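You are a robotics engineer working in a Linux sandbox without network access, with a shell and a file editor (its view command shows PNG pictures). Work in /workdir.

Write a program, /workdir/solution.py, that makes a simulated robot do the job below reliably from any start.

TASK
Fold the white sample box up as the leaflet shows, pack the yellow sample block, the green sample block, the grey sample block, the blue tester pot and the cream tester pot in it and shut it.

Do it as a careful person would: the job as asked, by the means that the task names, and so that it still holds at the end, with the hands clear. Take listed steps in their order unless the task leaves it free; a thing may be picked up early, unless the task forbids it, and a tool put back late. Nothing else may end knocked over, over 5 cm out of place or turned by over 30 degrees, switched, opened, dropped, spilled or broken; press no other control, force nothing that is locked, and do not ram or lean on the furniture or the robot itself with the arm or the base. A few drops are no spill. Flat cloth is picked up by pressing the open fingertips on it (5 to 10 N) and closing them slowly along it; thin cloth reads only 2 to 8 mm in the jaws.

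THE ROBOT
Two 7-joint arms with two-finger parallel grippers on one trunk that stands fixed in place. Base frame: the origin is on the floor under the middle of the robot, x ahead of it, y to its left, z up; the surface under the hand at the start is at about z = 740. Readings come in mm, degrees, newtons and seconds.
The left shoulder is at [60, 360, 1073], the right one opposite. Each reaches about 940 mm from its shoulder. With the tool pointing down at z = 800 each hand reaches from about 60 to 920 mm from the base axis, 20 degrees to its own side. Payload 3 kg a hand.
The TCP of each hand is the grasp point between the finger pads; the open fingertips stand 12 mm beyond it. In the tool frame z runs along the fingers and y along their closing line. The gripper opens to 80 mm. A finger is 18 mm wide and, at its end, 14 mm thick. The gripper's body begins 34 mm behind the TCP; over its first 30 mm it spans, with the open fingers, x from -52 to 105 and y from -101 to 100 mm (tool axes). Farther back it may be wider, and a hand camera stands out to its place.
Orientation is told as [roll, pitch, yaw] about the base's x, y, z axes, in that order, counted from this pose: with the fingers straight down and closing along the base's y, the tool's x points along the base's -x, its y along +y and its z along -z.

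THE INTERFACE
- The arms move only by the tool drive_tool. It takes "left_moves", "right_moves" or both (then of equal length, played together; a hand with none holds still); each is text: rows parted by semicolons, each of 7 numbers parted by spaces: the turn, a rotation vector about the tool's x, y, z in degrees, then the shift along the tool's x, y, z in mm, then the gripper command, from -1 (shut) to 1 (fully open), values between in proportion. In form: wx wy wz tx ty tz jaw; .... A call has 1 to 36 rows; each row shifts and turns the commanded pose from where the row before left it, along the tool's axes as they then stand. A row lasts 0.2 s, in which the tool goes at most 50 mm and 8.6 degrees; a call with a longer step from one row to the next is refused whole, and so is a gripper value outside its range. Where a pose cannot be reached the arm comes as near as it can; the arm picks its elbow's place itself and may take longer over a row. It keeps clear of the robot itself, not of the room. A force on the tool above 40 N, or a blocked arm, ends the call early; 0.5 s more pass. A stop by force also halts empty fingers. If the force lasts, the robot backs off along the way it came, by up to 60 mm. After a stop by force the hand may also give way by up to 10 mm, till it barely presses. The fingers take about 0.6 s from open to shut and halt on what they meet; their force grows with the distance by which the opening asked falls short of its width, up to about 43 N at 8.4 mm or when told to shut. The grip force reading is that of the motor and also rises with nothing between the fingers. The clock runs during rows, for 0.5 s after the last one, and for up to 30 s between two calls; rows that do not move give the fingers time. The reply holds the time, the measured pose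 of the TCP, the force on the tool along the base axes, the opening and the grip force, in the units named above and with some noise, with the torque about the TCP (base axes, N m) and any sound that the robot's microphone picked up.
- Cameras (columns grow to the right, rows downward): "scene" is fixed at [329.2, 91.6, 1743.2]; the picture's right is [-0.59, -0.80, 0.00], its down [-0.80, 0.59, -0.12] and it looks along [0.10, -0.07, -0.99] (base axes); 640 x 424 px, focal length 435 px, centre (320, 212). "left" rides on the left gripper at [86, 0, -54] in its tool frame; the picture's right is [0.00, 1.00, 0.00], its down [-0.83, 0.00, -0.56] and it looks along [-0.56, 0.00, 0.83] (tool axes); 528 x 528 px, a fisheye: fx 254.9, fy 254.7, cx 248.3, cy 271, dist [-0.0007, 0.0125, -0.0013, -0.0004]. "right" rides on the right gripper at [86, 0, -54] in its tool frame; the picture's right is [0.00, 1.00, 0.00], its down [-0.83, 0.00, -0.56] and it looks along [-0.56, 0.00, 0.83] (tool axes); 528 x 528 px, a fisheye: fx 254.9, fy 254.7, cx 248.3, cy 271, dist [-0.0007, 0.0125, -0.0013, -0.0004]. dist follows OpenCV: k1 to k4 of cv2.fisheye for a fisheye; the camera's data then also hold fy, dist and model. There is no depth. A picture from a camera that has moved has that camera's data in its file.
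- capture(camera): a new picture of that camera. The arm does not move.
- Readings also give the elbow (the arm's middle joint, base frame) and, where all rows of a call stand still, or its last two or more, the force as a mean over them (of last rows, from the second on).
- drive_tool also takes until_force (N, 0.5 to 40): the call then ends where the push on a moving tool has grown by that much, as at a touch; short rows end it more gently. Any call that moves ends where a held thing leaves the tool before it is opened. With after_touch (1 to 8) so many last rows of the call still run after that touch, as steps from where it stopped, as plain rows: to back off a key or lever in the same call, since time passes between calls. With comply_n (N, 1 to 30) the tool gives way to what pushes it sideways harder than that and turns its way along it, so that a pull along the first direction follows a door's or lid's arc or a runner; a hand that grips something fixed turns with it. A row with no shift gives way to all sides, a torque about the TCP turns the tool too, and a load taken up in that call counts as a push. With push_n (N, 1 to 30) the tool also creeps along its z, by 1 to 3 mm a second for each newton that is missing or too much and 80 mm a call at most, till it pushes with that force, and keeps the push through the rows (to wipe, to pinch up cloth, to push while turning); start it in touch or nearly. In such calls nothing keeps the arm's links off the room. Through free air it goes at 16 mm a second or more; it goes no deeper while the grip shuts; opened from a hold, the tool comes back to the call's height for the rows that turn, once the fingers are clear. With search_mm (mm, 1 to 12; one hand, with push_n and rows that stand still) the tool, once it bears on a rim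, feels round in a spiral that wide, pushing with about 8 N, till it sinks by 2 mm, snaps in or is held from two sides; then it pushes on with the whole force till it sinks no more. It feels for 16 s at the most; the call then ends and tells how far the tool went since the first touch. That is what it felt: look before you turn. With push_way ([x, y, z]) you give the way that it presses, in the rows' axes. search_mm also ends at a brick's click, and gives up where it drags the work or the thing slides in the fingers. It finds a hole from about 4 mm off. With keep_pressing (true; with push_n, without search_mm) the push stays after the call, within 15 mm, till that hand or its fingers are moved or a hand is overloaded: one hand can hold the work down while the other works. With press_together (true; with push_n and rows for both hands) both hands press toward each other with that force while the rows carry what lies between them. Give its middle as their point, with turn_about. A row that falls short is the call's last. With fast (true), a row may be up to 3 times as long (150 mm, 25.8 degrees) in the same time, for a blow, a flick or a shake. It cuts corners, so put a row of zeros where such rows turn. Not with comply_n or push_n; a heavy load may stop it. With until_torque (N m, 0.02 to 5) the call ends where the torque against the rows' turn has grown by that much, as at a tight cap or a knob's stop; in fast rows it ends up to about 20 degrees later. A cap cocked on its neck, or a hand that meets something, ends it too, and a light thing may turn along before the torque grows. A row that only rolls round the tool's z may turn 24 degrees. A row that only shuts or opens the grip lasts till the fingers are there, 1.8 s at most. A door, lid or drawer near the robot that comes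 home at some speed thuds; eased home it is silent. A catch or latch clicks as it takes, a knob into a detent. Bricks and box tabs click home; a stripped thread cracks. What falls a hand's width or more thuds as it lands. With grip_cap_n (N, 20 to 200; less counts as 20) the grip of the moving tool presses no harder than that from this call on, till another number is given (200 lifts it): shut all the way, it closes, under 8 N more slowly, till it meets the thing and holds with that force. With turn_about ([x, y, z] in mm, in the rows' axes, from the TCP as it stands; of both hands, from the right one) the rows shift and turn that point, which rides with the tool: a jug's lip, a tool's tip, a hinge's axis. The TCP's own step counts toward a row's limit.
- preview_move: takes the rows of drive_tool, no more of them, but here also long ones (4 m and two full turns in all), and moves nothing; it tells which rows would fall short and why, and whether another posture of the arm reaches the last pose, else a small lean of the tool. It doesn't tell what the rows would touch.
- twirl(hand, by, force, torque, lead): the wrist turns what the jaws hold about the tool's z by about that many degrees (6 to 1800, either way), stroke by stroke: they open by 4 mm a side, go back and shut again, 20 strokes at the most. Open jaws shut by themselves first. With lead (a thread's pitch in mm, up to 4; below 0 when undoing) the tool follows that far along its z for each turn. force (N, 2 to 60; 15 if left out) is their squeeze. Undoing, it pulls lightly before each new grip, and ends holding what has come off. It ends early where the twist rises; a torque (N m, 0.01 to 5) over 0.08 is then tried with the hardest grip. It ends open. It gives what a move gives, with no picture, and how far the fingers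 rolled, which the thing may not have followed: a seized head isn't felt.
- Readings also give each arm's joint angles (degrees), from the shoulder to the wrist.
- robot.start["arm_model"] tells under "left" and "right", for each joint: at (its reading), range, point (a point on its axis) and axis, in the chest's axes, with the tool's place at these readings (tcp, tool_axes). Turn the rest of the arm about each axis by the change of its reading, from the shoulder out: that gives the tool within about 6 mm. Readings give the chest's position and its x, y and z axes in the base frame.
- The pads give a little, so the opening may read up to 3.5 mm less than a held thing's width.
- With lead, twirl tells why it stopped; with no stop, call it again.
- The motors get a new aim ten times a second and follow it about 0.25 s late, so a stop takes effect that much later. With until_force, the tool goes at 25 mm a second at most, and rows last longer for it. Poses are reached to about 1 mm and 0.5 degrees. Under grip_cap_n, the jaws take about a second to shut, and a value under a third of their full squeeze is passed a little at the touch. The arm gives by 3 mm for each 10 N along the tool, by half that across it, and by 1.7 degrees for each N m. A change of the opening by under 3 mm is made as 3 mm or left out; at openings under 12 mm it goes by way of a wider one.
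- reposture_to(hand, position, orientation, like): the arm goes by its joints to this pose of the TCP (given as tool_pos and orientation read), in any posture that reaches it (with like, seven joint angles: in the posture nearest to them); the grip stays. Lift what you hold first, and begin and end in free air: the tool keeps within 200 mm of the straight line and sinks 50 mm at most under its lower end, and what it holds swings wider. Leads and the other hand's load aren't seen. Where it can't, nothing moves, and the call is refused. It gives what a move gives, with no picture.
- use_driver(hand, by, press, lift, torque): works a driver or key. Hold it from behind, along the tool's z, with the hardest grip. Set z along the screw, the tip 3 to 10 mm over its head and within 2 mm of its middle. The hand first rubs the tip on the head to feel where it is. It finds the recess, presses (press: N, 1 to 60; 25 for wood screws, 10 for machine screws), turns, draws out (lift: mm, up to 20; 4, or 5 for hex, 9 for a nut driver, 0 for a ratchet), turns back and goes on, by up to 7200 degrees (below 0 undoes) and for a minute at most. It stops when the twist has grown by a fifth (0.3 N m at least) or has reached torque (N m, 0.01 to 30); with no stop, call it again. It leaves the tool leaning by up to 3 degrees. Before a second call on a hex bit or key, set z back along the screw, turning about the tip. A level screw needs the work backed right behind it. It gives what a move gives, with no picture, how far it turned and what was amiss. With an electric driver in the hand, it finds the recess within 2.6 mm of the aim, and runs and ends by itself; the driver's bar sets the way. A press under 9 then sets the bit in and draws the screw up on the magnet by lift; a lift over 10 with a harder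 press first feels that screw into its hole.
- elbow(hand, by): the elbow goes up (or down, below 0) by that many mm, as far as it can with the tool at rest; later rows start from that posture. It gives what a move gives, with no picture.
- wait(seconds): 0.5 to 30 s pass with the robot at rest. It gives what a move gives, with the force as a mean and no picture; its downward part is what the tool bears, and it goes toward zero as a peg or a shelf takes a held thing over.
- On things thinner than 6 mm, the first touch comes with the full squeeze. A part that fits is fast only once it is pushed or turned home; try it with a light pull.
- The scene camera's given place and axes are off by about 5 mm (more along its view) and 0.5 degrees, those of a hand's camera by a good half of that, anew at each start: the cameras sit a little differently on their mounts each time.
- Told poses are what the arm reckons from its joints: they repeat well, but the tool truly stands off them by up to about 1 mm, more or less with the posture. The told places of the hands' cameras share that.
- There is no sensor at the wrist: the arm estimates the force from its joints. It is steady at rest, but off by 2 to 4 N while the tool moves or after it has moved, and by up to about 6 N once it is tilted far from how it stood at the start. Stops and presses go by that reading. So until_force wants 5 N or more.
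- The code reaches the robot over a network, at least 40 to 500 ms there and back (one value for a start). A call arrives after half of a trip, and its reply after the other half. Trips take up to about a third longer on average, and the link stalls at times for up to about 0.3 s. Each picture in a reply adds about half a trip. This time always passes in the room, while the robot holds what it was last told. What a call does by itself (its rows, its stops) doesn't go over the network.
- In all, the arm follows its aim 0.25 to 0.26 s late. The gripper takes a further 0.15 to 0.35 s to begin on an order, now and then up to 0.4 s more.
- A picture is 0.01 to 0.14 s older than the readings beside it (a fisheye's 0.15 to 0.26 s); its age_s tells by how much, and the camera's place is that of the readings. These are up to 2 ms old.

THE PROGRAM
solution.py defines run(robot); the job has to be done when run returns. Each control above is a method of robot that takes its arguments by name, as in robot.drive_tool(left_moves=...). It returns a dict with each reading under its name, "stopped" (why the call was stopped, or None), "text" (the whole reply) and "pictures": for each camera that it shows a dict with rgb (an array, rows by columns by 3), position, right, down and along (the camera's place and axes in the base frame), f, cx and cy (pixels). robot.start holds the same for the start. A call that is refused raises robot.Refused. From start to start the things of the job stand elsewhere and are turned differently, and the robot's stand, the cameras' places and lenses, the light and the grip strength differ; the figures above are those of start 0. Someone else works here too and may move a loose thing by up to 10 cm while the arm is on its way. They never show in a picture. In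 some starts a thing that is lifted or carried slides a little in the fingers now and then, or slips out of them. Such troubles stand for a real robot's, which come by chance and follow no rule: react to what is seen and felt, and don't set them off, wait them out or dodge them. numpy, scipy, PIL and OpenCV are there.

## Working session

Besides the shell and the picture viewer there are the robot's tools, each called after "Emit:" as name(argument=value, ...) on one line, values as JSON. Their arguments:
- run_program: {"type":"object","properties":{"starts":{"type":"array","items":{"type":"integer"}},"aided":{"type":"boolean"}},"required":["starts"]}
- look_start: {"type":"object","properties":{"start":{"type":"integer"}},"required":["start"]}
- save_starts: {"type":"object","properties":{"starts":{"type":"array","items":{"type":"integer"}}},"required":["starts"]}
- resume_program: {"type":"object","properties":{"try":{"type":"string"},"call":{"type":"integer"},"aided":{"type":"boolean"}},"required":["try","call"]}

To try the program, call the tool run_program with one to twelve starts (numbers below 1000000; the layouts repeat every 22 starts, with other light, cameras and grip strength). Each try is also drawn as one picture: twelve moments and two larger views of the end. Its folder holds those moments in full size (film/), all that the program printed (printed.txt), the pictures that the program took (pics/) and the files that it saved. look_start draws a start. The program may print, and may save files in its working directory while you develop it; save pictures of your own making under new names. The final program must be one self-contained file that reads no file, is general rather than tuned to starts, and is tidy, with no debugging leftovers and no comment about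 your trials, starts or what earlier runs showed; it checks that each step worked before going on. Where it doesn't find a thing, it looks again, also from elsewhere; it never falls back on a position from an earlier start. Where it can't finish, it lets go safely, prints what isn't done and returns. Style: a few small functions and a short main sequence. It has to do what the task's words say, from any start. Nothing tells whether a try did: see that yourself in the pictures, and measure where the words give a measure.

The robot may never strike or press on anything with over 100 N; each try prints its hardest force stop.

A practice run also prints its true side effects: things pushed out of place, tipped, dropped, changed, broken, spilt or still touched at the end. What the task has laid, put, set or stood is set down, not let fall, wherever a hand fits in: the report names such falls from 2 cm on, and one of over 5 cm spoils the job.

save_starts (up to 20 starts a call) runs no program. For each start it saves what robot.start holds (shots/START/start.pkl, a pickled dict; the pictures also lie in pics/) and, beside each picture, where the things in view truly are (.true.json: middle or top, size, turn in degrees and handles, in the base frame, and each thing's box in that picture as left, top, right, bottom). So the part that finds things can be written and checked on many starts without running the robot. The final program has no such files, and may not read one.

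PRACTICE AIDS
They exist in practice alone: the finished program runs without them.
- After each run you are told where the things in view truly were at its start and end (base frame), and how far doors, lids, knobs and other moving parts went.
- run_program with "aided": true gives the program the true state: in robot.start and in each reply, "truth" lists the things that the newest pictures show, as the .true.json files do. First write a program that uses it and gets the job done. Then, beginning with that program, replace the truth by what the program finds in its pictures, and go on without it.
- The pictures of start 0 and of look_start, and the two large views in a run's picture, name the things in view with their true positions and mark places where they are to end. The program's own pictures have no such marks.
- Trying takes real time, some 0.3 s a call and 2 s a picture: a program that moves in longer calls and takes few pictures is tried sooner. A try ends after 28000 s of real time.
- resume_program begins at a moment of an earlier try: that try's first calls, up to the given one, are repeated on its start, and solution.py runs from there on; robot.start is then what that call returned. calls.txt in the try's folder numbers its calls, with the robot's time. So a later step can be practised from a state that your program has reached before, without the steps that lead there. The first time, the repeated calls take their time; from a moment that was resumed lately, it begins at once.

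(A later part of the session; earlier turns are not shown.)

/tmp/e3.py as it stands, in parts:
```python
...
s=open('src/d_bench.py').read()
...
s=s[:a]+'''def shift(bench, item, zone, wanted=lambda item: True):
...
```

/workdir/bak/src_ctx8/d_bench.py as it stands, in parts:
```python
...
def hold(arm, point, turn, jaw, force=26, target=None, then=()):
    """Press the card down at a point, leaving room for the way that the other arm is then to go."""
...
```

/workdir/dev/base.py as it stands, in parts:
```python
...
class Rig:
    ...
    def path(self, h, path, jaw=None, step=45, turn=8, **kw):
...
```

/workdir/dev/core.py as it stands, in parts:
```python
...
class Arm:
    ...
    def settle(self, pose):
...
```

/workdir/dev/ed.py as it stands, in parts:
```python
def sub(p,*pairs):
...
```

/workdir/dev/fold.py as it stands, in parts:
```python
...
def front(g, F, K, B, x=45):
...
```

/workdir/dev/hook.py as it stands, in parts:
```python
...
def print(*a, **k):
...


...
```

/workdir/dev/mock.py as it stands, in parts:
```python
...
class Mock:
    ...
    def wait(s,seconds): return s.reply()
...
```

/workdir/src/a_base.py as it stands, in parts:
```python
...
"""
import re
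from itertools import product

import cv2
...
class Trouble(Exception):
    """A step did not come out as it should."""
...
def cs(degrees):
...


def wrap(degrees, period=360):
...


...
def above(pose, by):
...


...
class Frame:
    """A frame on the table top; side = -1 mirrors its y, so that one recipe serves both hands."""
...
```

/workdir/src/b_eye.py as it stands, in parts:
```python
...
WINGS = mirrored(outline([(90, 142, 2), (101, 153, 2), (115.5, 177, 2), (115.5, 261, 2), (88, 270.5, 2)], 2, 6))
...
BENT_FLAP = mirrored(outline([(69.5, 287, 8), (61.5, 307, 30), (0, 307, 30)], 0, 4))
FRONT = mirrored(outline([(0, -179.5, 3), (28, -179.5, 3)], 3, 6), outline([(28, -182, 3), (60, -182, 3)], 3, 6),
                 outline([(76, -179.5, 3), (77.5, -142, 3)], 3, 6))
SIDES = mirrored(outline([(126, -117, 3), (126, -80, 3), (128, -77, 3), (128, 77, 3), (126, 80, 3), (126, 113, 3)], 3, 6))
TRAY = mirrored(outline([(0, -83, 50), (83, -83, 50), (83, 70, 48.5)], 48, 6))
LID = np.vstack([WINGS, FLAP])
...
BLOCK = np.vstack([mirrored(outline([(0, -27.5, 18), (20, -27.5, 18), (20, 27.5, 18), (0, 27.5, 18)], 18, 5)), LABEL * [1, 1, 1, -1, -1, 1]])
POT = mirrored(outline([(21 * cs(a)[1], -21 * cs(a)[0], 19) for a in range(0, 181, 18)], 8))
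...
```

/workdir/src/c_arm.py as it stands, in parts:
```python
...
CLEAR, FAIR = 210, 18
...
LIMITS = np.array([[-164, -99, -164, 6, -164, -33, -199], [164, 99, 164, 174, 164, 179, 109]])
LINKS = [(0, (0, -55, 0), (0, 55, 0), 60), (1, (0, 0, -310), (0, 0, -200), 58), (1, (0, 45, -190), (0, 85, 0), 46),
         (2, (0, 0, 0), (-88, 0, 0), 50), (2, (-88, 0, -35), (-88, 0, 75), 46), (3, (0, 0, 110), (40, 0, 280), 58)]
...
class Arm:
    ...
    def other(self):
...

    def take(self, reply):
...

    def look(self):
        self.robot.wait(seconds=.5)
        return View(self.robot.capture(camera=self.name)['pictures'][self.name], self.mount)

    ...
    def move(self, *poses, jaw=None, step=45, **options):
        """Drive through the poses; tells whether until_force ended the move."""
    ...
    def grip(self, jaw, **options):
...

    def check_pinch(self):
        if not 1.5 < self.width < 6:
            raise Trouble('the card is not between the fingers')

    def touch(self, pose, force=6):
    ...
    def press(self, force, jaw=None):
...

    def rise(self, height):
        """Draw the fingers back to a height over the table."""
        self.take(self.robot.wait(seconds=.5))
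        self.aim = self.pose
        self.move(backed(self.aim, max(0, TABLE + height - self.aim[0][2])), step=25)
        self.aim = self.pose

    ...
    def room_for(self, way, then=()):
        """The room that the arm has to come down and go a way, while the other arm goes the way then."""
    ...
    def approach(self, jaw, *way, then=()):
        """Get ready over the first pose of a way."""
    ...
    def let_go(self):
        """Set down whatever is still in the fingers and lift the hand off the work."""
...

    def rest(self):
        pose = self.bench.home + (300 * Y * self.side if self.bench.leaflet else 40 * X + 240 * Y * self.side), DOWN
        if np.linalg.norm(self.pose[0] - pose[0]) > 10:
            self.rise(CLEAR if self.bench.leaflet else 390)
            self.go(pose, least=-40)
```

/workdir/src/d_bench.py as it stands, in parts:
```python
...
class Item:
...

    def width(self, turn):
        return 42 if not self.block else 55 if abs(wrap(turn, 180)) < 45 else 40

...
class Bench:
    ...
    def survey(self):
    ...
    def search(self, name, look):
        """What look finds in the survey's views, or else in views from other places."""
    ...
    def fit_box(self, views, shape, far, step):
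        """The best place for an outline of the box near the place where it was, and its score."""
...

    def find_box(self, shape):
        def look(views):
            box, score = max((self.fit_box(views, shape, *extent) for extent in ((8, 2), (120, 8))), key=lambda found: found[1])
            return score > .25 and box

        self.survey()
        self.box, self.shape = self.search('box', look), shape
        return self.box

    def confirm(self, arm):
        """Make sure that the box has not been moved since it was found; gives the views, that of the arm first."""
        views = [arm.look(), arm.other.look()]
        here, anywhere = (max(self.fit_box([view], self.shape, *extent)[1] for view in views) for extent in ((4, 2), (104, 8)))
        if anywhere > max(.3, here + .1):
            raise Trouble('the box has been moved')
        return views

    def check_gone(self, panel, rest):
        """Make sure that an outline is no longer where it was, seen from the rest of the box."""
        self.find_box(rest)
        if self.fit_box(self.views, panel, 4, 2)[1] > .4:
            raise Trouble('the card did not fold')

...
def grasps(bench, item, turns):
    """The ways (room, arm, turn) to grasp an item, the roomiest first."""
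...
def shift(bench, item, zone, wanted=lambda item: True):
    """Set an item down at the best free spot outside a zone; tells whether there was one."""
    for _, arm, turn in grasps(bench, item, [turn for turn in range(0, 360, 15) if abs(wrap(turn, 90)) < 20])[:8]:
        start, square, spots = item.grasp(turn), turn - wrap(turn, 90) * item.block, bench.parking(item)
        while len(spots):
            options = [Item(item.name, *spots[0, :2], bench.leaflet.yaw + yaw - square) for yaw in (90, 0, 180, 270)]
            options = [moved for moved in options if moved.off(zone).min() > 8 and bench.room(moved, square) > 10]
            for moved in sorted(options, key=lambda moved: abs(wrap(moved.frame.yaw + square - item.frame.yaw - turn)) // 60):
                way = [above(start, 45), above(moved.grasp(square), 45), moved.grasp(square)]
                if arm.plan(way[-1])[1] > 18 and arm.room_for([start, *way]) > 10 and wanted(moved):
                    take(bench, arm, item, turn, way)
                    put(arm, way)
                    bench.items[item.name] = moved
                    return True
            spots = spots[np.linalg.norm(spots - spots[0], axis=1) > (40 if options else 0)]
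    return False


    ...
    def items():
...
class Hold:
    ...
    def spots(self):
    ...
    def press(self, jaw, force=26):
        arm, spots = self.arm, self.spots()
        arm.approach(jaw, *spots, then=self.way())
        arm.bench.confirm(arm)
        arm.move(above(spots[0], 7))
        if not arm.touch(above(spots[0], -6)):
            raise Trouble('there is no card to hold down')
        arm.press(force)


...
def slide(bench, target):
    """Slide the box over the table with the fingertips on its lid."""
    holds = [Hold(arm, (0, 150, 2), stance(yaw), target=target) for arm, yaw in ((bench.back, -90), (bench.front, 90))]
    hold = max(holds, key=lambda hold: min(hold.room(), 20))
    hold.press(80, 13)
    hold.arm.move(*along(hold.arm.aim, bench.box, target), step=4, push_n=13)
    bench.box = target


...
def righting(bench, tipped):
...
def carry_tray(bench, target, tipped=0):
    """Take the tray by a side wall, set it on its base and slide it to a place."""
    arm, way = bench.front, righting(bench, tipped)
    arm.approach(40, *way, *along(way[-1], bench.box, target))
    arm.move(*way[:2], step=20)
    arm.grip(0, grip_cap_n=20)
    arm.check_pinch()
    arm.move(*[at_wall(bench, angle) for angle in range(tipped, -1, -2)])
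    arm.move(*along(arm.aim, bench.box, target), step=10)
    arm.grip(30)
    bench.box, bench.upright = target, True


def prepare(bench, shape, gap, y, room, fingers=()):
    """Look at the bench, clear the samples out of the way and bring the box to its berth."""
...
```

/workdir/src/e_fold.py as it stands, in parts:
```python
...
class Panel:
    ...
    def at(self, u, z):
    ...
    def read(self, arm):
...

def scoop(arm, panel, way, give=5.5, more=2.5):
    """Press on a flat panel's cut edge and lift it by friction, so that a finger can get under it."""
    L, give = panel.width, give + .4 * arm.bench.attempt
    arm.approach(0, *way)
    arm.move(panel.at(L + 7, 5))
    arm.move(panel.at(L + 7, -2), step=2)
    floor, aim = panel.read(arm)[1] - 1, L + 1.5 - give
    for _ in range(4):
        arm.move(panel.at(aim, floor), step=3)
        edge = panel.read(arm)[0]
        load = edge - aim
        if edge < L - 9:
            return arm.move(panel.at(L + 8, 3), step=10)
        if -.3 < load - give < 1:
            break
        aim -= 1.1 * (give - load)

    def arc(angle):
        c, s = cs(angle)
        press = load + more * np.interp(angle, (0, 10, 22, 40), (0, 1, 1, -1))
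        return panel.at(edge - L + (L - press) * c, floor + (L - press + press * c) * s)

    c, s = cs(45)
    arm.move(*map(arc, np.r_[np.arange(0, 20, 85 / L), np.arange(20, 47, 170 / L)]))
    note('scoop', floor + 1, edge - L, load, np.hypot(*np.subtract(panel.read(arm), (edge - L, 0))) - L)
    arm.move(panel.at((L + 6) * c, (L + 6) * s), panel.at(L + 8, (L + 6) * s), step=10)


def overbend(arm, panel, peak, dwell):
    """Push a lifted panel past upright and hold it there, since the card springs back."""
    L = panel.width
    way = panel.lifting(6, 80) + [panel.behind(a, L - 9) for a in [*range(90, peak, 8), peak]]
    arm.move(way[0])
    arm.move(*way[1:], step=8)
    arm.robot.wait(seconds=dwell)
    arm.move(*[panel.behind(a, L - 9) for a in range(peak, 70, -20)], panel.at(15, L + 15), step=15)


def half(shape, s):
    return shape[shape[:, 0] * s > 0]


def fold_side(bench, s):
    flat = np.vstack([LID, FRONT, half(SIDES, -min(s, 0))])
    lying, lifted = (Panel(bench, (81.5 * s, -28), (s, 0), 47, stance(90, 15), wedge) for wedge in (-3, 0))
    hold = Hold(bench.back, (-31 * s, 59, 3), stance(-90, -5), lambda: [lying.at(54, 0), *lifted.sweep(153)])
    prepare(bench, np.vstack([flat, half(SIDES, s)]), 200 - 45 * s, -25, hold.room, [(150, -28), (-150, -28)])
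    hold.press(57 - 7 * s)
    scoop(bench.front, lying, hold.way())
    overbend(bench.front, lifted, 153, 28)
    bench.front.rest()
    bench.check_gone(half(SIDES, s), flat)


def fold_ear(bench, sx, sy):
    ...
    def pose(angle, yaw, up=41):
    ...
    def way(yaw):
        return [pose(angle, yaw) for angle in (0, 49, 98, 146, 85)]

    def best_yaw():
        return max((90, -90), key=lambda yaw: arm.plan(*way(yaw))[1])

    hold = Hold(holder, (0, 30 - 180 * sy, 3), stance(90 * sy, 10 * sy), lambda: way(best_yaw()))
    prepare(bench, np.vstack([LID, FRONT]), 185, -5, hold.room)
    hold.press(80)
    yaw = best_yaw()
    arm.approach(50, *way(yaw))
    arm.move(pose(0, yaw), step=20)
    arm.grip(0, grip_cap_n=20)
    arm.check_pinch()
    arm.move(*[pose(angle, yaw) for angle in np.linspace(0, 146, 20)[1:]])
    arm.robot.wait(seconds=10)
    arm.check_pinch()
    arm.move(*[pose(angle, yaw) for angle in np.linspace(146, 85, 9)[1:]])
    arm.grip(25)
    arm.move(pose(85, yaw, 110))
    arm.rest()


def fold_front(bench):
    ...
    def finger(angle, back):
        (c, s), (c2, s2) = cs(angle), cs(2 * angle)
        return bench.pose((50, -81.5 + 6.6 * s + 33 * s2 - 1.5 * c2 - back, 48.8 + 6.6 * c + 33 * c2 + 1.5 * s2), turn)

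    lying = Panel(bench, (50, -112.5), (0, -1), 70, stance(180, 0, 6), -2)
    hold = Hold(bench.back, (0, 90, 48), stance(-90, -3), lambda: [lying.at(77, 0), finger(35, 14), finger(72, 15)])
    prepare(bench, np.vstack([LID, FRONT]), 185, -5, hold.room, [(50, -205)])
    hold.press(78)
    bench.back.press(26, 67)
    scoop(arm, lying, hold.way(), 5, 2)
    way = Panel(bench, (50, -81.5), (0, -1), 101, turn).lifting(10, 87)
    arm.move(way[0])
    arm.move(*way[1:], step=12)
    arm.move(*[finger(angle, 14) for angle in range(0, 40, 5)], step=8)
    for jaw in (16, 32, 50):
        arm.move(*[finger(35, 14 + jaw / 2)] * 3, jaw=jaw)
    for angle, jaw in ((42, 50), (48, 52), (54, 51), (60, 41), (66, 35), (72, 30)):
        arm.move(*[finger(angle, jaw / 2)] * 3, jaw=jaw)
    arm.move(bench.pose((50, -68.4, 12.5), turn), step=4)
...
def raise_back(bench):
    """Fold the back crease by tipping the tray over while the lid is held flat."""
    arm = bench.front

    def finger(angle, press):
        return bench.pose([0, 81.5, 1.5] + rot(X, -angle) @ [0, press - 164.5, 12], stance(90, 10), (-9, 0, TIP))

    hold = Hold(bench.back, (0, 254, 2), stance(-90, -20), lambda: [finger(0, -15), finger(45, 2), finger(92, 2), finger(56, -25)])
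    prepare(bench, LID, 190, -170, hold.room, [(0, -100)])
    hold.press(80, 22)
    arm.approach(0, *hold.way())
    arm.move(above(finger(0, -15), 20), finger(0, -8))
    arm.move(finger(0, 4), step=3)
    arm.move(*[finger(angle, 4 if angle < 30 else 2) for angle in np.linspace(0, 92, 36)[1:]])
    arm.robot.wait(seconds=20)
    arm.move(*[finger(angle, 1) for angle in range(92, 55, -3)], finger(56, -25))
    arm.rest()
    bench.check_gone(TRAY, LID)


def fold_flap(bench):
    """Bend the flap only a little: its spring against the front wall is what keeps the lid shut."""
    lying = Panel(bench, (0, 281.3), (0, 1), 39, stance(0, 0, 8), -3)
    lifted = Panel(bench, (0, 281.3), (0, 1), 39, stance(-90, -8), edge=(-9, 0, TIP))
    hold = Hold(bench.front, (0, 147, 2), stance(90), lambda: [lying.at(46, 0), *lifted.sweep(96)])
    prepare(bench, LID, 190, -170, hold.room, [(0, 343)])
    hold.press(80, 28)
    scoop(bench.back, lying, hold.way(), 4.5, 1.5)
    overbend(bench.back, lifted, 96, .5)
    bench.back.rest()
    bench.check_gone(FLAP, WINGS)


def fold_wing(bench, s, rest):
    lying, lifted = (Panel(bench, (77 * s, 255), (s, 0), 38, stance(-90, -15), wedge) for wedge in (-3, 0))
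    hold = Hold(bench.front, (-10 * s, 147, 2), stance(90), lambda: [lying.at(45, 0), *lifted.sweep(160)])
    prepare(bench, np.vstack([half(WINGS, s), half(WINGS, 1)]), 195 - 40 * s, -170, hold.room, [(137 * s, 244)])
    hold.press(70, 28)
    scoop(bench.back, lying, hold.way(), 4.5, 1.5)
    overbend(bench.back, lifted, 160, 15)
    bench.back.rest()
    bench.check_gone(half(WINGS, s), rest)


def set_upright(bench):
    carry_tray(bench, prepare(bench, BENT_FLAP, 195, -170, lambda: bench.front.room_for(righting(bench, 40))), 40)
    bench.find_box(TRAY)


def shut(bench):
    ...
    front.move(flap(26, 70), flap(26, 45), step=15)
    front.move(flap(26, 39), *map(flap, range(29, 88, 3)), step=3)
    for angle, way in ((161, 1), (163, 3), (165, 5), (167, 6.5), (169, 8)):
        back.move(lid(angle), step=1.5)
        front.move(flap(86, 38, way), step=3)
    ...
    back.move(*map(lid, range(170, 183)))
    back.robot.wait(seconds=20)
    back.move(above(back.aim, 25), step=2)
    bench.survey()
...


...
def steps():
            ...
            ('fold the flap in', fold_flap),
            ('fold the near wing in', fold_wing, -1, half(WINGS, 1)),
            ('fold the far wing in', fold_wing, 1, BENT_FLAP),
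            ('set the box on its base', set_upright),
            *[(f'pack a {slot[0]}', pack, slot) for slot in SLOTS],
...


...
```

```bash
cd /workdir && for r in "71 20" "64 2" "64 21"; do ./pr $r | awk '/^== 8/{p=1} /^== 14/{p=0} p' | cut -c1-170 | sed 's/  */ /g' | head -42; done
```

```text
== 8 fold the back wall up t=1188 cpu=230
 call 583 box [640.8 -8. 2.7] 4:0.21 4:0.61 104:0.21 104:0.61 8:0.78 120:0.78 (0.8 1.0 -0.3) fw=89 lbe=86 rfe=90 wt=89
 call 603 box [ 652.9 -159.9 2.2] 4:0.57 4:0.51 104:0.57 104:0.51 8:0.83 120:0.83 (-0.1 0.1 0.2) iw=90 lbe=84 lfe=90 ls=90 rs=89
 call 622 box [ 652.9 -168.2 2.5] 4:0.59 4:0.31 104:0.59 104:0.31 8:0.83 120:0.83 (-1.1 -0.2 -0.5)
 call 650 box [ 654. -169.5 2.6] 4:0.94 4:0.75 104:0.94 104:0.75 8:0.83 120:0.83 (0.0 -18.5 -0.4) tilt=40
== 9 fold the flap in t=1359 cpu=262
 call 654 box [ 654. -169.5 2.6] 4:0.10 8:0.83 120:0.83 (0.0 -18.5 -0.4)
 scoop 0.0 -1.0 4.5 0.4
 call 687 box [ 654.4 -170.2 2.6] 4:0.27 4:0.91 104:0.27 104:0.91 8:0.86 120:0.86 (0.4 -19.2 -0.4) bw=40 lbe=86 lf=48
== 10 fold the near wing in t=1422 cpu=271
 call 691 box [ 654.4 -170.2 2.6] 4:0.11 8:0.86 120:0.86 (0.4 -19.2 -0.4)
 call 710 box [ 692.1 -173.5 2.5] 4:0.97 4:0.55 104:0.97 104:0.55 8:0.60 120:0.85 (0.1 -17.5 -0.5) tilt=37
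 call 729 box [ 706.1 -173.1 2.6] 4:0.97 4:0.51 104:0.97 104:0.51 8:0.85 120:0.85 (1.1 -17.1 -0.4) bw=37
 call 748 box [ 711.5 -172.7 2.4] 4:0.97 4:0.61 104:0.97 104:0.62 8:0.84 120:0.84 (0.5 -16.7 -0.6)
 scoop 0.1 -0.9 4.3 -2.3
 call 781 box [ 714.1 -172.8 2.1] 4:0.53 4:0.89 104:0.53 104:0.89 8:0.82 120:0.82 (1.1 -16.8 0.1)
== 11 fold the far wing in t=1594 cpu=304
 call 785 box [ 714.1 -172.8 2.1] 4:0.06 8:0.82 120:0.82 (1.1 -16.8 0.1)
 took yellow sample block right 54.6 yellow(-2.0 -0.8 0.2)
 call 807 box [ 716. -173.2 2.5] 4:0.07 4:0.88 104:0.12 104:0.88 8:0.82 120:0.82 (3.0 -17.2 0.5) llw=91
 call 826 box [ 602.1 -134.1 -15.3] 4:0.97 4:0.38 104:0.97 104:0.41 8:0.08 120:0.29 (-36.9 36.9 -17.3) tilt=0
Trouble: the box has been moved
 call 839 box [ 595.1 -132.2 -17.3] 4:0.00 4:0.03 104:0.05 104:0.38 8:0.31 120:0.30 (-43.9 38.8 -19.3)
Trouble: the box has been moved
 call 852 box [ 600.9 -134.9 -15.5] 4:0.00 4:-0.01 104:0.11 104:0.38 8:0.29 120:0.29 (-38.1 36.1 -17.5)
Trouble: the box has been moved
 call 865 box [ 604.8 -135. -14.6] 4:0.00 4:0.00 104:0.14 104:0.37 8:0.29 120:0.29 (-34.2 36.0 -16.6)
Trouble: the box has been moved
 call 878 box [ 597.5 -133.1 -16.6] 4:0.00 4:-0.01 104:0.11 104:0.37 8:0.30 120:0.28 (-41.5 37.9 -18.6)
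Trouble: the box has been moved
FAILED AssertionError() []

END 887 ls=90 rs=89 rfe=90 lfe=90 rbe=85 fw=89 lbe=86 wt=89 iw=90 tilt=0 bw=37 lf=48 llw=91
== 8 fold the back wall up t=775 cpu=116
 call 387 box [438.5 13.4 2.7] 104:0.74 4:0.74 8:0.76 120:0.76 (-0.5 0.4 -0.3) lfe=90 rbe=86 wt=90
 took blue tester pot right 40.7 blue(0.8 0.4 68.1)
 call 407 box [437.9 13.5 2.9] 8:0.76 120:0.76 (-1.1 0.5 -0.1) ls=89
 !! call 417 ['prepare:710', 'slide:675'] stopped in row 10 (right hand): the force on the tool passed its limit []
Trouble: the right arm was held up
 call 426 box [436.3 75.2 3. ] 104:0.60 4:0.60 8:0.05 120:0.75 (0.3 0.2 0.0) fw=89 iw=89 rs=89
 call 445 box [431.4 163.5 3. ] 104:0.59 4:0.59 8:0.75 120:0.75 (0.4 0.5 -0.0) rfe=90
 call 473 box [431.3 164.9 3.1] 104:0.83 4:0.83 8:0.75 120:0.75 (-0.7 19.9 0.1) tilt=41
== 9 fold the flap in t=971 cpu=149
 call 477 box [431.9 165. 2.9] 4:0.04 8:0.75 120:0.75 (-0.1 20.0 -0.1)
 scoop 0.1 0.7 4.4 -0.4
 call 510 box [432. 165.9 2.8] 104:0.78 4:0.78 8:0.76 120:0.76 (0.0 21.9 -0.2) bw=41
== 10 fold the near wing in t=1037 cpu=158
 call 514 box [433.3 166. 2.5] 4:-0.02 8:0.75 120:0.75 (1.3 22.0 -0.5)
 scoop 0.3 -1.8 4.4 -1.1
 call 548 box [433.9 165.1 3.1] 104:0.78 4:0.78 8:0.77 120:0.77 (0.9 21.1 -0.9)
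== 11 fold the far wing in t=1115 cpu=166
 call 552 box [434.8 165.9 2.8] 4:0.12 8:0.78 120:0.78 (1.8 21.9 -1.2)
 scoop 0.5 -0.2 4.3 -0.3
 call 585 box [433.2 162.9 2.7] 104:0.80 4:0.80 8:0.79 120:0.79 (-0.8 18.9 -0.3) rlw=91
== 12 set the box on its base t=1191 cpu=174
 call 589 box [433.3 163.2 2.8] 4:0.11 8:0.79 120:0.79 (-0.7 19.2 -0.2)
 call 605 box [435.3 162.4 2.3] 8:0.80 120:0.80 (1.3 0.4 0.3) llw=93 lf=51 tilt=0
== 13 pack a block t=1225 cpu=177
 call 609 box [435.3 162.6 2.3] 8:0.80 120:0.80 (1.3 0.6 0.3)
 call 626 box [433.2 119.6 2.9] 8:0.82 120:0.82 (1.2 0.6 -0.1)
 took yellow sample block left 54.5 yellow(-1.1 -0.1 -0.5)
== 8 fold the back wall up t=972 cpu=154
 call 461 box [472.2 8. 7. ] 104:0.70 4:0.70 8:0.78 120:0.78 (1.2 0.0 -0.0) lfe=90 rbe=85 wt=89
 call 480 box [452.8 155.6 8.7] 104:0.54 4:0.54 8:0.58 120:0.76 (2.8 -0.4 -0.3) fw=89 iw=90 ls=89 rfe=90 rs=89
 call 499 box [450.9 168.8 7.9] 104:0.54 4:0.54 8:0.75 120:0.75 (1.9 -0.2 -0.1)
 call 527 box [450.9 169.8 7.9] 104:0.81 4:0.81 8:0.75 120:0.75 (-1.1 19.8 -0.1) tilt=40
== 9 fold the flap in t=1139 cpu=180
 call 531 box [451. 169.8 7.9] 4:-0.02 8:0.76 120:0.76 (-1.0 19.8 -0.1)
 scoop -0.3 -0.6 4.6 -0.2
 call 564 box [450.9 170.4 7.9] 104:0.81 4:0.81 8:0.77 120:0.77 (-1.1 20.4 -0.1) bw=40
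== 10 fold the near wing in t=1210 cpu=189
 call 568 box [450.5 170.4 8. ] 4:0.03 8:0.78 120:0.78 (-1.5 20.4 0.0)
 scoop 0.1 1.2 4.2 -1.3
 call 600 box [453.1 170.6 7.9] 104:0.82 4:0.82 8:0.77 120:0.77 (1.1 20.6 -0.1)
== 11 fold the far wing in t=1288 cpu=196
 call 604 box [453.4 171. 7.8] 4:0.12 8:0.77 120:0.77 (1.4 21.0 -0.2)
 took green sample block right 39.2 green(-0.5 1.7 -0.6)
 call 624 box [452.9 170.5 8. ] 8:0.76 120:0.76 (0.9 20.5 -0.0) lf=49 rlw=94
 scoop 0.1 -2.5 4.5 -0.1
 call 658 box [454.6 167.1 7.1] 104:0.80 4:0.80 8:0.75 120:0.75 (1.6 17.1 -0.9)
== 12 set the box on its base t=1418 cpu=213
 call 662 box [453.8 167.1 7.3] 4:0.05 8:0.74 120:0.74 (0.8 17.1 -0.7)
 call 678 box [456.4 165. 6.6] 8:0.82 120:0.82 (1.4 -1.0 -0.4) llw=90 tilt=0
== 13 pack a block t=1455 cpu=216
 call 682 box [456.4 165.5 6.7] 8:0.82 120:0.82 (1.4 -0.5 -0.3)
 call 699 box [459. 120.2 7.8] 8:0.83 120:0.83 (2.0 -0.8 -0.2)
 took yellow sample block left 54.3 yellow(-0.5 -0.6 -0.2)
```

```bash
cd /workdir && grep -E 'slide|press:' runs/071_start20/replies.txt | sed -n '/^\(69[0-9]\|70[0-9]\|71[0-9]\|72[0-9]\|81[0-9]\|82[0-9]\) /p' | cut -c1-170; grep slide runs/071_start5/replies.txt | cut -c1-170;  grep -B1 slide runs/071_start1/replies.txt | cut -c1-100
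```

```text
698 slide:789 B(-0.2 149.9 9.4) w80.1 f[-2 0 -3] 
699 slide:789 B(0.6 149.9 3.5) w80.1 f[1 1 -2] stopped in row 6 (left hand): the force on the tool changed by as much as was asked; the commanded pose now lies on the row
700 slide:789 B(0.7 149.8 3.3) w79.8 f[-3 5 13] 
701 slide:790 B(60.6 145.6 3.2) w79.8 f[-9 -1 13] 
717 slide:789 B(0.9 148.8 9.9) w80.1 f[0 0 1] 
718 slide:789 B(1.0 149.3 3.5) w80.1 f[-2 0 -1] stopped in row 6 (left hand): the force on the tool changed by as much as was asked; the commanded pose now lies on the ro
719 slide:789 B(1.4 149.1 3.3) w79.8 f[-7 5 12] 
720 slide:790 B(22.5 149.6 3.1) w79.8 f[-7 0 10] 
814 slide:789 B(-0.2 148.6 9.2) w80.1 f[-1 0 0] 
815 slide:789 B(-0.3 149.1 3.5) w80.1 f[0 1 -1] stopped in row 6 (left hand): the force on the tool changed by as much as was asked; the commanded pose now lies on the ro
816 slide:789 B(0.3 148.9 3.2) w79.6 f[-5 3 13] 
817 slide:790 B(-94.5 154.6 3.3) w79.3 f[6 -1 12] 
117 slide:789 B(-0.7 149.5 8.8) w79.6 f[0 0 -1] 
118 slide:789 B(-0.4 149.4 3.4) w79.6 f[0 0 0] stopped in row 6 (left hand): the force on the tool changed by as much as was asked; the commanded pose now lies on the row
119 slide:789 B(0.3 149.3 3.0) w79.3 f[-5 2 13] 
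120 slide:790 B(13.8 148.6 3.3) w79.6 f[-4 0 15] 
136 slide:789 B(1.0 149.4 9.8) w79.6 f[-1 0 1] 
137 slide:789 B(1.1 149.7 3.5) w79.6 f[-1 0 1] stopped in row 6 (left hand): the force on the tool changed by as much as was asked; the commanded pose now lies on the row
138 slide:789 B(1.2 149.7 3.2) w79.8 f[-4 3 13] 
139 slide:790 B(5.0 150.7 3.4) w79.8 f[-4 -1 12] 
49 look:297 B(0.2 150.0 97.3) w80.0 f[0 -3 0] 
51 slide:789 B(0.0 149.1 9.2) w80.0 f[-1 -1 1] 
52 slide:789 B(0.6 149.7 2.8) w79.8 f[-1 -1 1] stopped in row 6 (right hand): the force on the tool 
53 slide:789 B(0.6 149.6 2.6) w80.0 f[-4 2 13] 
54 slide:790 B(14.0 191.4 2.7) w80.0 f[-1 -8 13] 
--
68 look:297 B(-1.3 150.0 97.7) w80.0 f[1 -1 0] 
70 slide:789 B(-1.2 149.7 9.0) w80.0 f[1 -3 0] 
71 slide:789 B(-0.8 149.4 2.9) w80.0 f[0 -3 -1] stopped in row 6 (right hand): the force on the tool
72 slide:789 B(-0.7 149.4 2.7) w79.8 f[-3 0 13] 
73 slide:790 B(0.9 153.7 2.6) w79.8 f[-1 -8 14] 
--
229 look:297 B(0.3 150.1 97.6) w80.0 f[0 -2 -2] 
231 slide:789 B(0.5 149.5 9.9) w80.0 f[-1 -2 0] 
232 slide:789 B(-0.0 150.3 3.0) w79.8 f[-2 -2 0] stopped in row 6 (right hand): the force on the too
233 slide:789 B(0.2 150.2 2.9) w80.0 f[-6 1 12] 
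234 slide:790 B(-111.7 166.8 2.8) w79.4 f[7 -1 13] 
--
248 look:297 B(-0.0 149.5 97.5) w80.0 f[1 -3 0] 
250 slide:789 B(0.2 148.8 9.7) w80.0 f[0 -2 1] 
251 slide:789 B(0.1 149.1 2.9) w80.0 f[1 -1 0] stopped in row 7 (right hand): the force on the tool 
252 slide:789 B(0.1 149.1 2.7) w80.0 f[-3 2 13] 
253 slide:790 B(-19.2 150.6 2.6) w79.1 f[6 -2 14] 
--
267 look:297 B(-0.2 150.4 96.0) w80.0 f[0 -2 -1] 
269 slide:789 B(-0.9 150.3 8.4) w80.0 f[0 -1 0] 
270 slide:789 B(0.2 150.8 3.1) w79.8 f[0 -1 1] stopped in row 6 (right hand): the force on the tool 
271 slide:789 B(0.3 150.4 2.9) w80.0 f[-3 2 12] 
272 slide:790 B(-5.3 150.1 2.8) w80.0 f[5 -2 13] 
--
325 look:297 B(-0.2 150.3 97.4) w80.0 f[1 -2 -2] 
327 slide:789 B(0.4 149.4 9.2) w80.0 f[1 -1 -1] 
328 slide:789 B(0.8 150.3 3.1) w80.0 f[2 -2 0] stopped in row 5 (right hand): the force on the tool 
329 slide:789 B(0.8 150.2 2.8) w80.0 f[-2 2 14] 
330 slide:790 B(24.5 168.4 2.8) w80.0 f[-6 -4 12] 
```

```bash
cd /workdir && cp -r src bak/src_ctx9 && cat > /tmp/t1.py <<'E'
import sys; sys.path[:0]=['/workdir/dev']
import numpy as np
G={}; exec(''.join(open('/workdir/src/%s.py'%f).read() for f in ('a_base','b_eye','c_arm')),G)
ql=np.array([[24.4, 74.0, 9.7, 47.2, -5.9, 56.5, -57.3]]); qr=np.array([[-31.8, 49.2, 52.7, 117.0, -42.5, 33.8, -47.1]])
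L,Lh=G['balls'](ql); R,Rh=G['balls'](qr); L=L[0]*[1,-1,1]; R=R[0]; r=G['RADII']
D=G['cdist'](L,R)-r[:,None]-r
for k in np.argsort(D.ravel())[:6]:
    i,j=np.unravel_index(k,D.shape); print(i//5,i%5,j//5,j%5,D[i,j].round(1),L[i].round(),R[j].round())
print(L[9].round(),L[14].round(),R[9].round(),R[14].round(), L[15].round(), R[15].round())
E
python3 /tmp/t1.py; sed -n 1,200p dev/dry2.py | head -90
```

```text
2 4 4 4 13.5 [630. -48. 963.] [ 609. -150.  945.]
2 4 4 3 19.1 [630. -48. 963.] [ 609. -157.  971.]
2 4 4 2 30.7 [630. -48. 963.] [ 609. -164.  998.]
2 4 3 4 38.1 [630. -48. 963.] [ 610. -169. 1017.]
2 4 4 1 46.9 [630. -48. 963.] [ 610. -171. 1024.]
2 3 4 4 47.0 [601. -18. 986.] [ 609. -150.  945.]
[ 528.  118. 1058.] [630. -48. 963.] [ 471. -349. 1143.] [ 487. -172. 1018.] [673.  25. 957.] [ 548. -230. 1002.]
import os,sys,json,pickle,traceback; sys.path[:0]=['.','dev']
import glob,truth,numpy as np
from mock import Mock
LEAF=json.load(open('dev/leaf.json'))
def build():
    import os; G={'note':lambda *a:None,'peek':lambda *a:None,'YY':int(os.environ.get('YY',-160))}; exec(compile(''.join(open(f).read() for f in sorted(glob.glob('src/[a-e]_*.py'))),'sol','exec'),G); return G
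def dry(s,verbose=False):
    G=build(); T=truth.load(s); st=pickle.load(open(f'shots/{s}/start.pkl','rb')); Frame=G['Frame']; L=Frame(*LEAF[str(s%22)])
    m=Mock(st['left_joint angles'],st['right_joint angles'],(L(0,96,0)[:2],L.yaw)); B=G['Bench']; A=G['Arm']; cnt={'shift':0,'slide':0,'carry_tray':0}
    name=['']
    m.tag=lambda:name[0]+'/'+[f.name for f in traceback.extract_stack() if f.filename=='sol' and f.name not in('move','go','grip','touch','rise','press','approach','<lambda>')][-1]
    m.door={12:392,13:442,5:492,1:542,20:542}.get(s%22,392); B.find_end=lambda b:b.__dict__.update(end=m.door-52); import why; why.install(G)
    A.look=lambda a:None; B.find_leaflet=lambda b,f:setattr(b,'leaflet',L)
    def fb(b,shape): b.rest(); return b.box
    B.check_gone=lambda *a:None; B.confirm=lambda *a:(0,0)
    B.find_box=fb; G['fit']=lambda *a:(np.array([*T['white sample box']['centre'][:2],T['white sample box']['yaw']]),1); G['calibrate']=lambda *a:0
    b=B(m); b.clicks=1; b.items={n:G['Item'](n,*T[n]['centre'][:2],T[n]['yaw']) for n in G['COLOURS']}; B.find_items=lambda b:None
    G['fit_item']=lambda v,n,*a:b.items.get(n)
    rd=G['Panel'].read; G['Panel'].read=lambda p,arm:(max(rd(p,arm)[0],p.width+1),0.)
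    tk=G['take']; W=[3]
    def take(bench,arm,item,turn,way):
        if os.environ.get('V'): print(' ',name[0],item.name[:5],arm.name,turn,np.round([item.frame.x,item.frame.y,item.frame.yaw]),'->',way[-1][0].round())
        m.floor=item.width(turn); tk(bench,arm,item,turn,way)
    G['take']=take; pt=G['put']
    def put(arm,way):
        q0=arm.joints.round(); pl=[arm.plan(w) for w in way[-1:]]; pt(arm,way); m.floor=3
        if os.environ.get('V'): print('      q',q0,arm.joints.round())
    G['put']=put
    dt=m.drive_tool
    def drive(**k):
        if k.get('until_force')==8: k.pop('until_force')
        dt2=dt(**k)
        for h in m.w: dt2[h+'_gripper_width']=max(m.w[h],9 if k.get('grip_cap_n')==200 else m.floor)
        return dt2
    m.floor=3; m.drive_tool=drive
    bt=B.berth; log=[]
    def berth(self,shape,gap,y,room):
        import time; t=time.time(); rs=[]
        r=bt(self,shape,gap,y,lambda:(rs.append(room()),rs[-1])[1])
        log.append('%s:(%d,%d)%d/%d'%(name[0].split()[0],-L.local(r.origin)[1],r.y,max(-99,max(rs)),len(rs)))
        if os.environ.get('V'): print(' ',log[-1],'%.0fs'%(time.time()-t),flush=True)
        return r
    B.berth=berth
    for k in cnt:
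        def w(*a,_f=G[k],_k=k): cnt[_k]+=1; return _f(*a)
        G[k]=w
    try:
        for i,(n,f,*a) in enumerate(G['steps']()[:int(os.environ.get('LAST',99))+1]): name[0]='%d %s'%(i,f.__name__); f(b,*a)
        b.rest(); r='ok'
    except G['Trouble'] as e:
        if 'carried' in str(e):
            for it in b.items.values():
                print(it.name,[(t,round(b.room(it,t)),[round(max(-99,x.plan(it.grasp(t))[1])) for x in b.arms]) for t in range(0,360,90)],[(round(s_),x.name,t) for s_,x,t in G['grasps'](b,it,range(0,360,30))])
        r='TROUBLE %s %s'%(name[0],e); print({n[:5]:np.round([i.frame.x,i.frame.y,i.frame.yaw]).tolist() for n,i in b.items.items()},b.box.origin)
    print(*log); print(s,'side',b.box.side,'leaf',LEAF[str(s%22)],r,cnt); m.report(); sys.stdout.flush()
for s in map(int,sys.argv[1:]): dry(s)
```

```bash
cd /workdir && cat > /tmp/e1.py <<'E'
import sys; sys.path[:0]=['/workdir/dev']
from ed import sub
sub('src/a_base.py',("import re\n","import re\nfrom contextlib import suppress\n"))
sub('src/c_arm.py',
("(0, 85, 0), 46)","(0, 95, 0), 46)"),
("""        if np.linalg.norm(self.pose[0] - pose[0]) > 10:
            self.rise(CLEAR if""","""        if np.linalg.norm(self.pose[0] - pose[0]) > 10:
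            self.let_go()
            self.rise(CLEAR if"""),
("""    def rise(self, height):
        \"\"\"Draw the fingers back to a height over the table.\"\"\"
        self.take(self.robot.wait(seconds=.5))
        self.aim = self.pose
""","""    def rise(self, height):
        \"\"\"Draw the fingers back to a height over the table.\"\"\"
        self.settle()
        self.aim = self.pose
"""),
("""    def look(self):
        self.robot.wait(seconds=.5)
""","""    def settle(self, seconds=.5):
        self.take(self.robot.wait(seconds=seconds))

    def look(self):
        self.settle()
"""),
("""    def check_pinch(self):
        if not 1.5 < self.width < 6:
            raise Trouble('the card is not between the fingers')
""","""    def has_card(self):
        return 1.5 < self.width < 6

    def pinch(self):
        self.grip(0, grip_cap_n=20)
        if not self.has_card():
            raise Trouble('the card is not between the fingers')
"""))
sub('src/d_bench.py',
("""    def width(self, turn):
        return 42""","""    def rim(self):
        return (BLOCK if self.block else POT)[:, :3] @ self.frame.axes.T + self.frame.origin

    def width(self, turn):
        return 42"""),
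("""    def rest(self):
        for arm in self.arms:
            arm.let_go()
""","""    def rest(self):
        \"\"\"Bring the hands home: the higher one first, unless the other arm is in its way.\"\"\"
        with suppress(Trouble, self.robot.Refused):
            max(self.arms, key=lambda arm: arm.pose[0][2]).rest()
        for arm in self.arms:
            arm.let_go()
"""),
("""    def find_box(self, shape):
        def look(views):
            box, score = max((self.fit_box(views, shape, *extent) for extent in ((8, 2), (120, 8))), key=lambda found: found[1])
            return score > .25 and box

        self.survey()
        self.box, self.shape = self.search('box', look), shape
        return self.box
""","""    def find_box(self, shape):
        \"\"\"Find the box by an outline; once the tray is made, it may also have dropped from its lid back onto its base.\"\"\"
        def look(views):
            for points in (shape, TRAY) if self.clicks else (shape,):
                box, score = max((self.fit_box(views, points, *extent) for extent in ((8, 2), (120, 8))), key=lambda found: found[1])
                if score > (.5 if self.clicks else .33):
                    return box, points

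        self.survey()
        self.box, self.shape = self.search('box', look)
        self.upright = self.shape is TRAY
        return self.box
"""),
("here + .1):","here + .1 + .05 * self.attempt):"),
("""    def check_gone(self, panel, rest):
        \"\"\"Make sure that an outline is no longer where it was, seen from the rest of the box.\"\"\"
        self.find_box(rest)
        if self.fit_box(self.views, panel, 4, 2)[1] > .4:
            raise""","""    def check_gone(self, panel, rest):
        \"\"\"Make sure that an outline is no longer where it was, seen from the rest of the box.\"\"\"
        self.find_box(rest)
        if self.shape is rest and self.fit_box(self.views, panel, 4, 2)[1] > .4:
            raise"""),
("""    for _, arm, turn in grasps(bench, item, [turn for turn in range(0, 360, 15) if abs(wrap(turn, 90)) < 20])[:8]:
""","""    zone = np.vstack([zone, *(other.rim() for other in bench.items.values() if other.name != item.name)])
    ways = grasps(bench, item, [turn for turn in range(0, 360, 15) if abs(wrap(turn, 90)) < 20])[:8]
    for _, arm, turn in ways[bench.attempt:] + ways[:bench.attempt]:
"""),
("""        arm, spots = self.arm, self.spots()
        arm.approach(jaw, *spots, then=self.way())
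        arm.bench.confirm(arm)
        arm.move(above(spots[0], 7))
        if not arm.touch(above(spots[0], -6)):
            raise Trouble('there is no card to hold down')
        arm.press(force)
""","""        arm, bench, spots = self.arm, self.arm.bench, self.spots()
        arm.approach(jaw, *spots, then=self.way())
        bench.confirm(arm)
        radius = self.place[0][1] - 72.5
        if bench.upright and radius > 0:
            swing = [radius * (np.array([0, *cs(angle)]) - Y) @ bench.box.axes.T for angle in range(55, 5, -6)]
            arm.move(*[(spots[0][0] + offset, spots[0][1]) for offset in swing], step=6)
        arm.move(above(spots[0], 7))
        self.offset = bench.box.origin - arm.pose[0]
        if not arm.touch(above(spots[0], -6)):
            raise Trouble('there is no card to hold down')
        arm.press(force)

    def follow(self):
        \"\"\"Shift the frame of the box by as much as the holding hand has given way.\"\"\"
        self.arm.settle()
        bench = self.arm.bench
        bench.box = Frame(*(self.arm.pose[0] + self.offset)[:2], bench.box.yaw, bench.box.side)
"""),
("hold.press(80, 13)","hold.press(44, 13)"),
("""    arm.grip(0, grip_cap_n=20)
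    arm.check_pinch()
""","""    arm.pinch()
"""),
("    bench.box, bench.upright = target, True\n","    bench.box = target\n"))
sub('src/e_fold.py',
("""def scoop(arm, panel, way, give=5.5, more=2.5):""","""def scoop(arm, panel, give, more):"""),
("""    arm.approach(0, *way)
    arm.move(panel.at(L + 7, 5))
""","""    arm.move(panel.at(L + 7, 60), panel.at(L + 7, 5), jaw=0)
"""),
("    arm.robot.wait(seconds=dwell)\n","    arm.settle(dwell)\n"),
("""def half(shape, s):""","""def stands(arm, panel):
    \"\"\"Feel with a pinch whether a panel stands upright.\"\"\"
    over, astride = (arm.bench.pose(panel.crease + 3 * panel.out + (panel.width + z) * Z, panel.turn) for z in (18, -12))
    arm.move(over)
    arm.grip(44)
    arm.move(astride, step=10)
    arm.grip(0, grip_cap_n=20)
    found = arm.has_card()
    arm.grip(26)
    arm.move(over)
    arm.grip(0)
    return found


def fold_up(hold, lying, lifted, preload, peak, dwell):
    \"\"\"Fold a flat panel upright with the free hand.\"\"\"
    arm = hold.arm.other
    hold.follow()
    arm.approach(0, *hold.way())
    if not (arm.bench.attempt and stands(arm, lifted)):
        scoop(arm, lying, *preload)
        hold.follow()
        overbend(arm, lifted, peak, dwell)
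        if not stands(arm, lifted):
            raise Trouble('the card did not fold')


def half(shape, s):"""),
("""    flat = np.vstack([LID, FRONT, half(SIDES, -min(s, 0))])
""",""),
("""    prepare(bench, np.vstack([flat, half(SIDES, s)]), 200""","""    prepare(bench, np.vstack([LID, FRONT, half(SIDES, s), half(SIDES, 1)]), 200"""),
("""    scoop(bench.front, lying, hold.way())
    overbend(bench.front, lifted, 153, 28)
    bench.front.rest()
    bench.check_gone(half(SIDES, s), flat)
""","""    fold_up(hold, lying, lifted, (5.5, 2.5), 153, 28)
"""),
("""    hold.press(80)
    yaw = best_yaw()
""","""    hold.press(80)
    hold.follow()
    yaw = best_yaw()
"""),
("""    arm.grip(0, grip_cap_n=20)
    arm.check_pinch()
    arm.move(*[pose(angle, yaw) for angle in np.linspace(0, 146, 20)[1:]])
    arm.robot.wait(seconds=10)
    arm.check_pinch()
""","""    arm.pinch()
    arm.move(*[pose(angle, yaw) for angle in np.linspace(0, 146, 20)[1:]])
    arm.settle(10)
    if not arm.has_card():
        raise Trouble('the ear slipped out of the fingers')
"""),
("""    arm.move(pose(85, yaw, 110))
    arm.rest()
""","""    arm.move(pose(85, yaw, 75))
"""),
("    scoop(arm, lying, hold.way(), 5, 2)\n","    arm.approach(0, *hold.way())\n    scoop(arm, lying, 5, 2)\n"),
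("""    arm.robot.wait(seconds=20)
    arm.move(*[finger(angle, 1) for angle in range(92, 55, -3)], finger(56, -25))
    arm.rest()
""","""    arm.settle(28)
    arm.move(*[finger(angle, 1) for angle in range(92, 55, -3)], finger(56, -25))
"""),
("""    scoop(bench.back, lying, hold.way(), 4.5, 1.5)
    overbend(bench.back, lifted, 96, .5)
    bench.back.rest()
""","""    hold.follow()
    bench.back.approach(0, *hold.way())
    scoop(bench.back, lying, 4.5, 1.5)
    hold.follow()
    overbend(bench.back, lifted, 96, .5)
"""),
("def fold_wing(bench, s, rest):","def fold_wing(bench, s):"),
("""    scoop(bench.back, lying, hold.way(), 4.5, 1.5)
    overbend(bench.back, lifted, 160, 15)
    bench.back.rest()
    bench.check_gone(half(WINGS, s), rest)
""","""    fold_up(hold, lying, lifted, (4.5, 1.5), 160, 15)
"""),
("np.vstack([half(WINGS, s), half(WINGS, 1)]), 195","np.vstack([half(WINGS, s), half(WINGS, 1), BENT_FLAP]), 195"),
("""    carry_tray(bench, prepare(bench, BENT_FLAP, 195, -170, lambda: bench.front.room_for(righting(bench, 40))), 40)
    bench.find_box(TRAY)
""","""    box = prepare(bench, BENT_FLAP, 195, -170, lambda: bench.front.room_for(righting(bench, 40)))
    if not bench.upright:
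        carry_tray(bench, box, 40)
        bench.find_box(BENT_FLAP)
    if not bench.upright:
        raise Trouble('the box still lies on its lid')
"""),
("    back.robot.wait(seconds=20)\n","    back.settle(20)\n"),
("""            ('fold the near wing in', fold_wing, -1, half(WINGS, 1)),
            ('fold the far wing in', fold_wing, 1, BENT_FLAP),
""","""            *[('fold a wing in', fold_wing, s) for s in (-1, 1)],
"""))
E
python3 /tmp/e1.py; cat dev/ed.py; sed -n '/^def fold_side/,/^def fold_ear/p' src/e_fold.py
```

```text
def sub(p,*pairs):
    p='/workdir/'+p; s=open(p).read()
    for a,b in pairs:
        assert a in s,(p,a); s=s.replace(a,b)
    open(p,'w').write(s)
def fold_side(bench, s):
    lying, lifted = (Panel(bench, (81.5 * s, -28), (s, 0), 47, stance(90, 15), wedge) for wedge in (-3, 0))
    hold = Hold(bench.back, (-31 * s, 59, 3), stance(-90, -5), lambda: [lying.at(54, 0), *lifted.sweep(153)])
    prepare(bench, np.vstack([LID, FRONT, half(SIDES, s), half(SIDES, 1)]), 200 - 45 * s, -25, hold.room, [(150, -28), (-150, -28)])
    hold.press(57 - 7 * s)
    fold_up(hold, lying, lifted, (5.5, 2.5), 153, 28)


def fold_ear(bench, sx, sy):
```

```bash
cd /workdir && cat > /tmp/e2.py <<'E'
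import sys; sys.path[:0]=['/workdir/dev']
from ed import sub
sub('src/d_bench.py',
("""        \"\"\"Find the box by an outline; once the tray is made, it may also have dropped from its lid back onto its base.\"\"\"
        def look(views):
            for points in (shape, TRAY) if self.clicks else (shape,):
                box, score = max((self.fit_box(views, points, *extent) for extent in ((8, 2), (120, 8))), key=lambda found: found[1])
                if score > (.5 if self.clicks else .33):
                    return box, points
""","""        \"\"\"Find the box by the outline that it should have, or else by another, which also tells whether it stands on its base.\"\"\"
        def look(views):
            found = []
            for points in (shape, BENT_FLAP, TRAY) if self.clicks else (shape, LID):
                found += [(*self.fit_box(views, points, *extent), points) for extent in ((8, 2), (120, 8))]
                box, score, points = max(found, key=lambda found: found[1])
                if score > (.65 if self.clicks else .42):
                    break
            return score > .4 and (box, points)
"""))
sub('src/e_fold.py',
("np.vstack([LID, FRONT, half(SIDES, s), half(SIDES, 1)]), 200","np.vstack([LID, FRONT, SIDES if s < 0 else half(SIDES, s)]), 200"),
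("np.vstack([half(WINGS, s), half(WINGS, 1), BENT_FLAP]), 195","WINGS if s < 0 else half(WINGS, s), 195"),
("        bench.find_box(BENT_FLAP)\n","        bench.find_box(TRAY)\n"))
sub('dev/dry2.py',
("def fb(b,shape): b.rest(); return b.box","def fb(b,shape): b.rest(); b.upright=shape is G['TRAY'] or bool(os.environ.get('UP') and int(name[0].split()[0])>8); return b.box"))
E
python3 /tmp/e2.py; time ./dv 1 5 12 13
```

```text
1:(264,22)25/3 2:(134,25)22/2 3:(184,3)37/1 4:(184,3)19/1 5:(184,3)33/1 6:(184,3)19/1 7:(184,3)32/1 8:(189,168)32/1 9:(189,168)30/1 10:(254,167)32/3 11:(154,168)37/1 12:(194,168)35/1 13:(249,118)38/1 14:(249,118)38/1 15:(249,39)23/22 16:(249,118)38/1 16:(249,118)38/1 17:(249,118)38/1 17:(249,39)23/22 18:(189,118)34/1
1 side -1 leaf [452, 125, 85.0] ok {'shift': 8, 'slide': 7, 'carry_tray': 6}
 2 fold_side/put | q6 6 r@rd19;
 13 pack/take | hand 2 body/grip@lr250;
{'yello': [607.0, -343.0, 98.0], 'green': [735.0, -398.0, 278.0], 'grey ': [569.0, 22.0, 0.0], 'blue ': [639.0, -399.0, 278.0], 'cream': [552.0, 304.0, 188.0]} [769.60920738 25.73631839 740. ]
1:(262,25)23/27 2:(133,-58)8/56
5 side 1 leaf [502, 42, 98.0] TROUBLE 2 fold_side there is no free spot for a sample {'shift': 10, 'slide': 1, 'carry_tray': 0}
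 0 get_ready/tour | arm 11 plate/l7@rr398;
1:(262,-73)28/11 2:(153,-116)22/1 3:(183,-96)38/1 4:(183,-96)18/1 5:(183,-96)35/1 6:(203,-93)26/3 7:(183,-96)32/1 8:(188,-261)33/1 9:(188,-261)25/1 10:(252,-298)22/9 11:(153,-300)18/4 12:(193,-261)38/1 13:(247,-211)57/1 14:(247,-211)45/1 15:(227,-55)25/54 15:(247,-13)29/65 16:(247,-211)57/1 17:(247,-211)57/1 18:(188,-211)33/1
12 side 1 leaf [447, -2, 98.0] ok {'shift': 11, 'slide': 9, 'carry_tray': 6}
 0 get_ready/rest | door 3 l@lr383;
{'yello': [417.0, -244.0, -78.0], 'green': [510.0, -391.0, 2.0], 'grey ': [511.0, 269.0, 2.0], 'blue ': [503.0, 3.0, 130.0], 'cream': [728.0, 241.0, 182.0]} [633.91234349 -66.18490782 740. ]
1:(264,-85)27/3 2:(154,-86)27/1 3:(184,-66)30/1 4:(184,-66)19/1 5:(184,-66)30/1 6:(184,-66)19/1 7:(184,-66)32/1 8:(189,-231)31/1
13 side 1 leaf [445, 39, 92.0] TROUBLE 8 raise_back there is no free spot for a sample {'shift': 8, 'slide': 3, 'carry_tray': 0}
 5 fold_ear/fold_ear | door 9 l@ld99;
real	7m18.715s
user	12m26.237s
sys	0m2.116s
```

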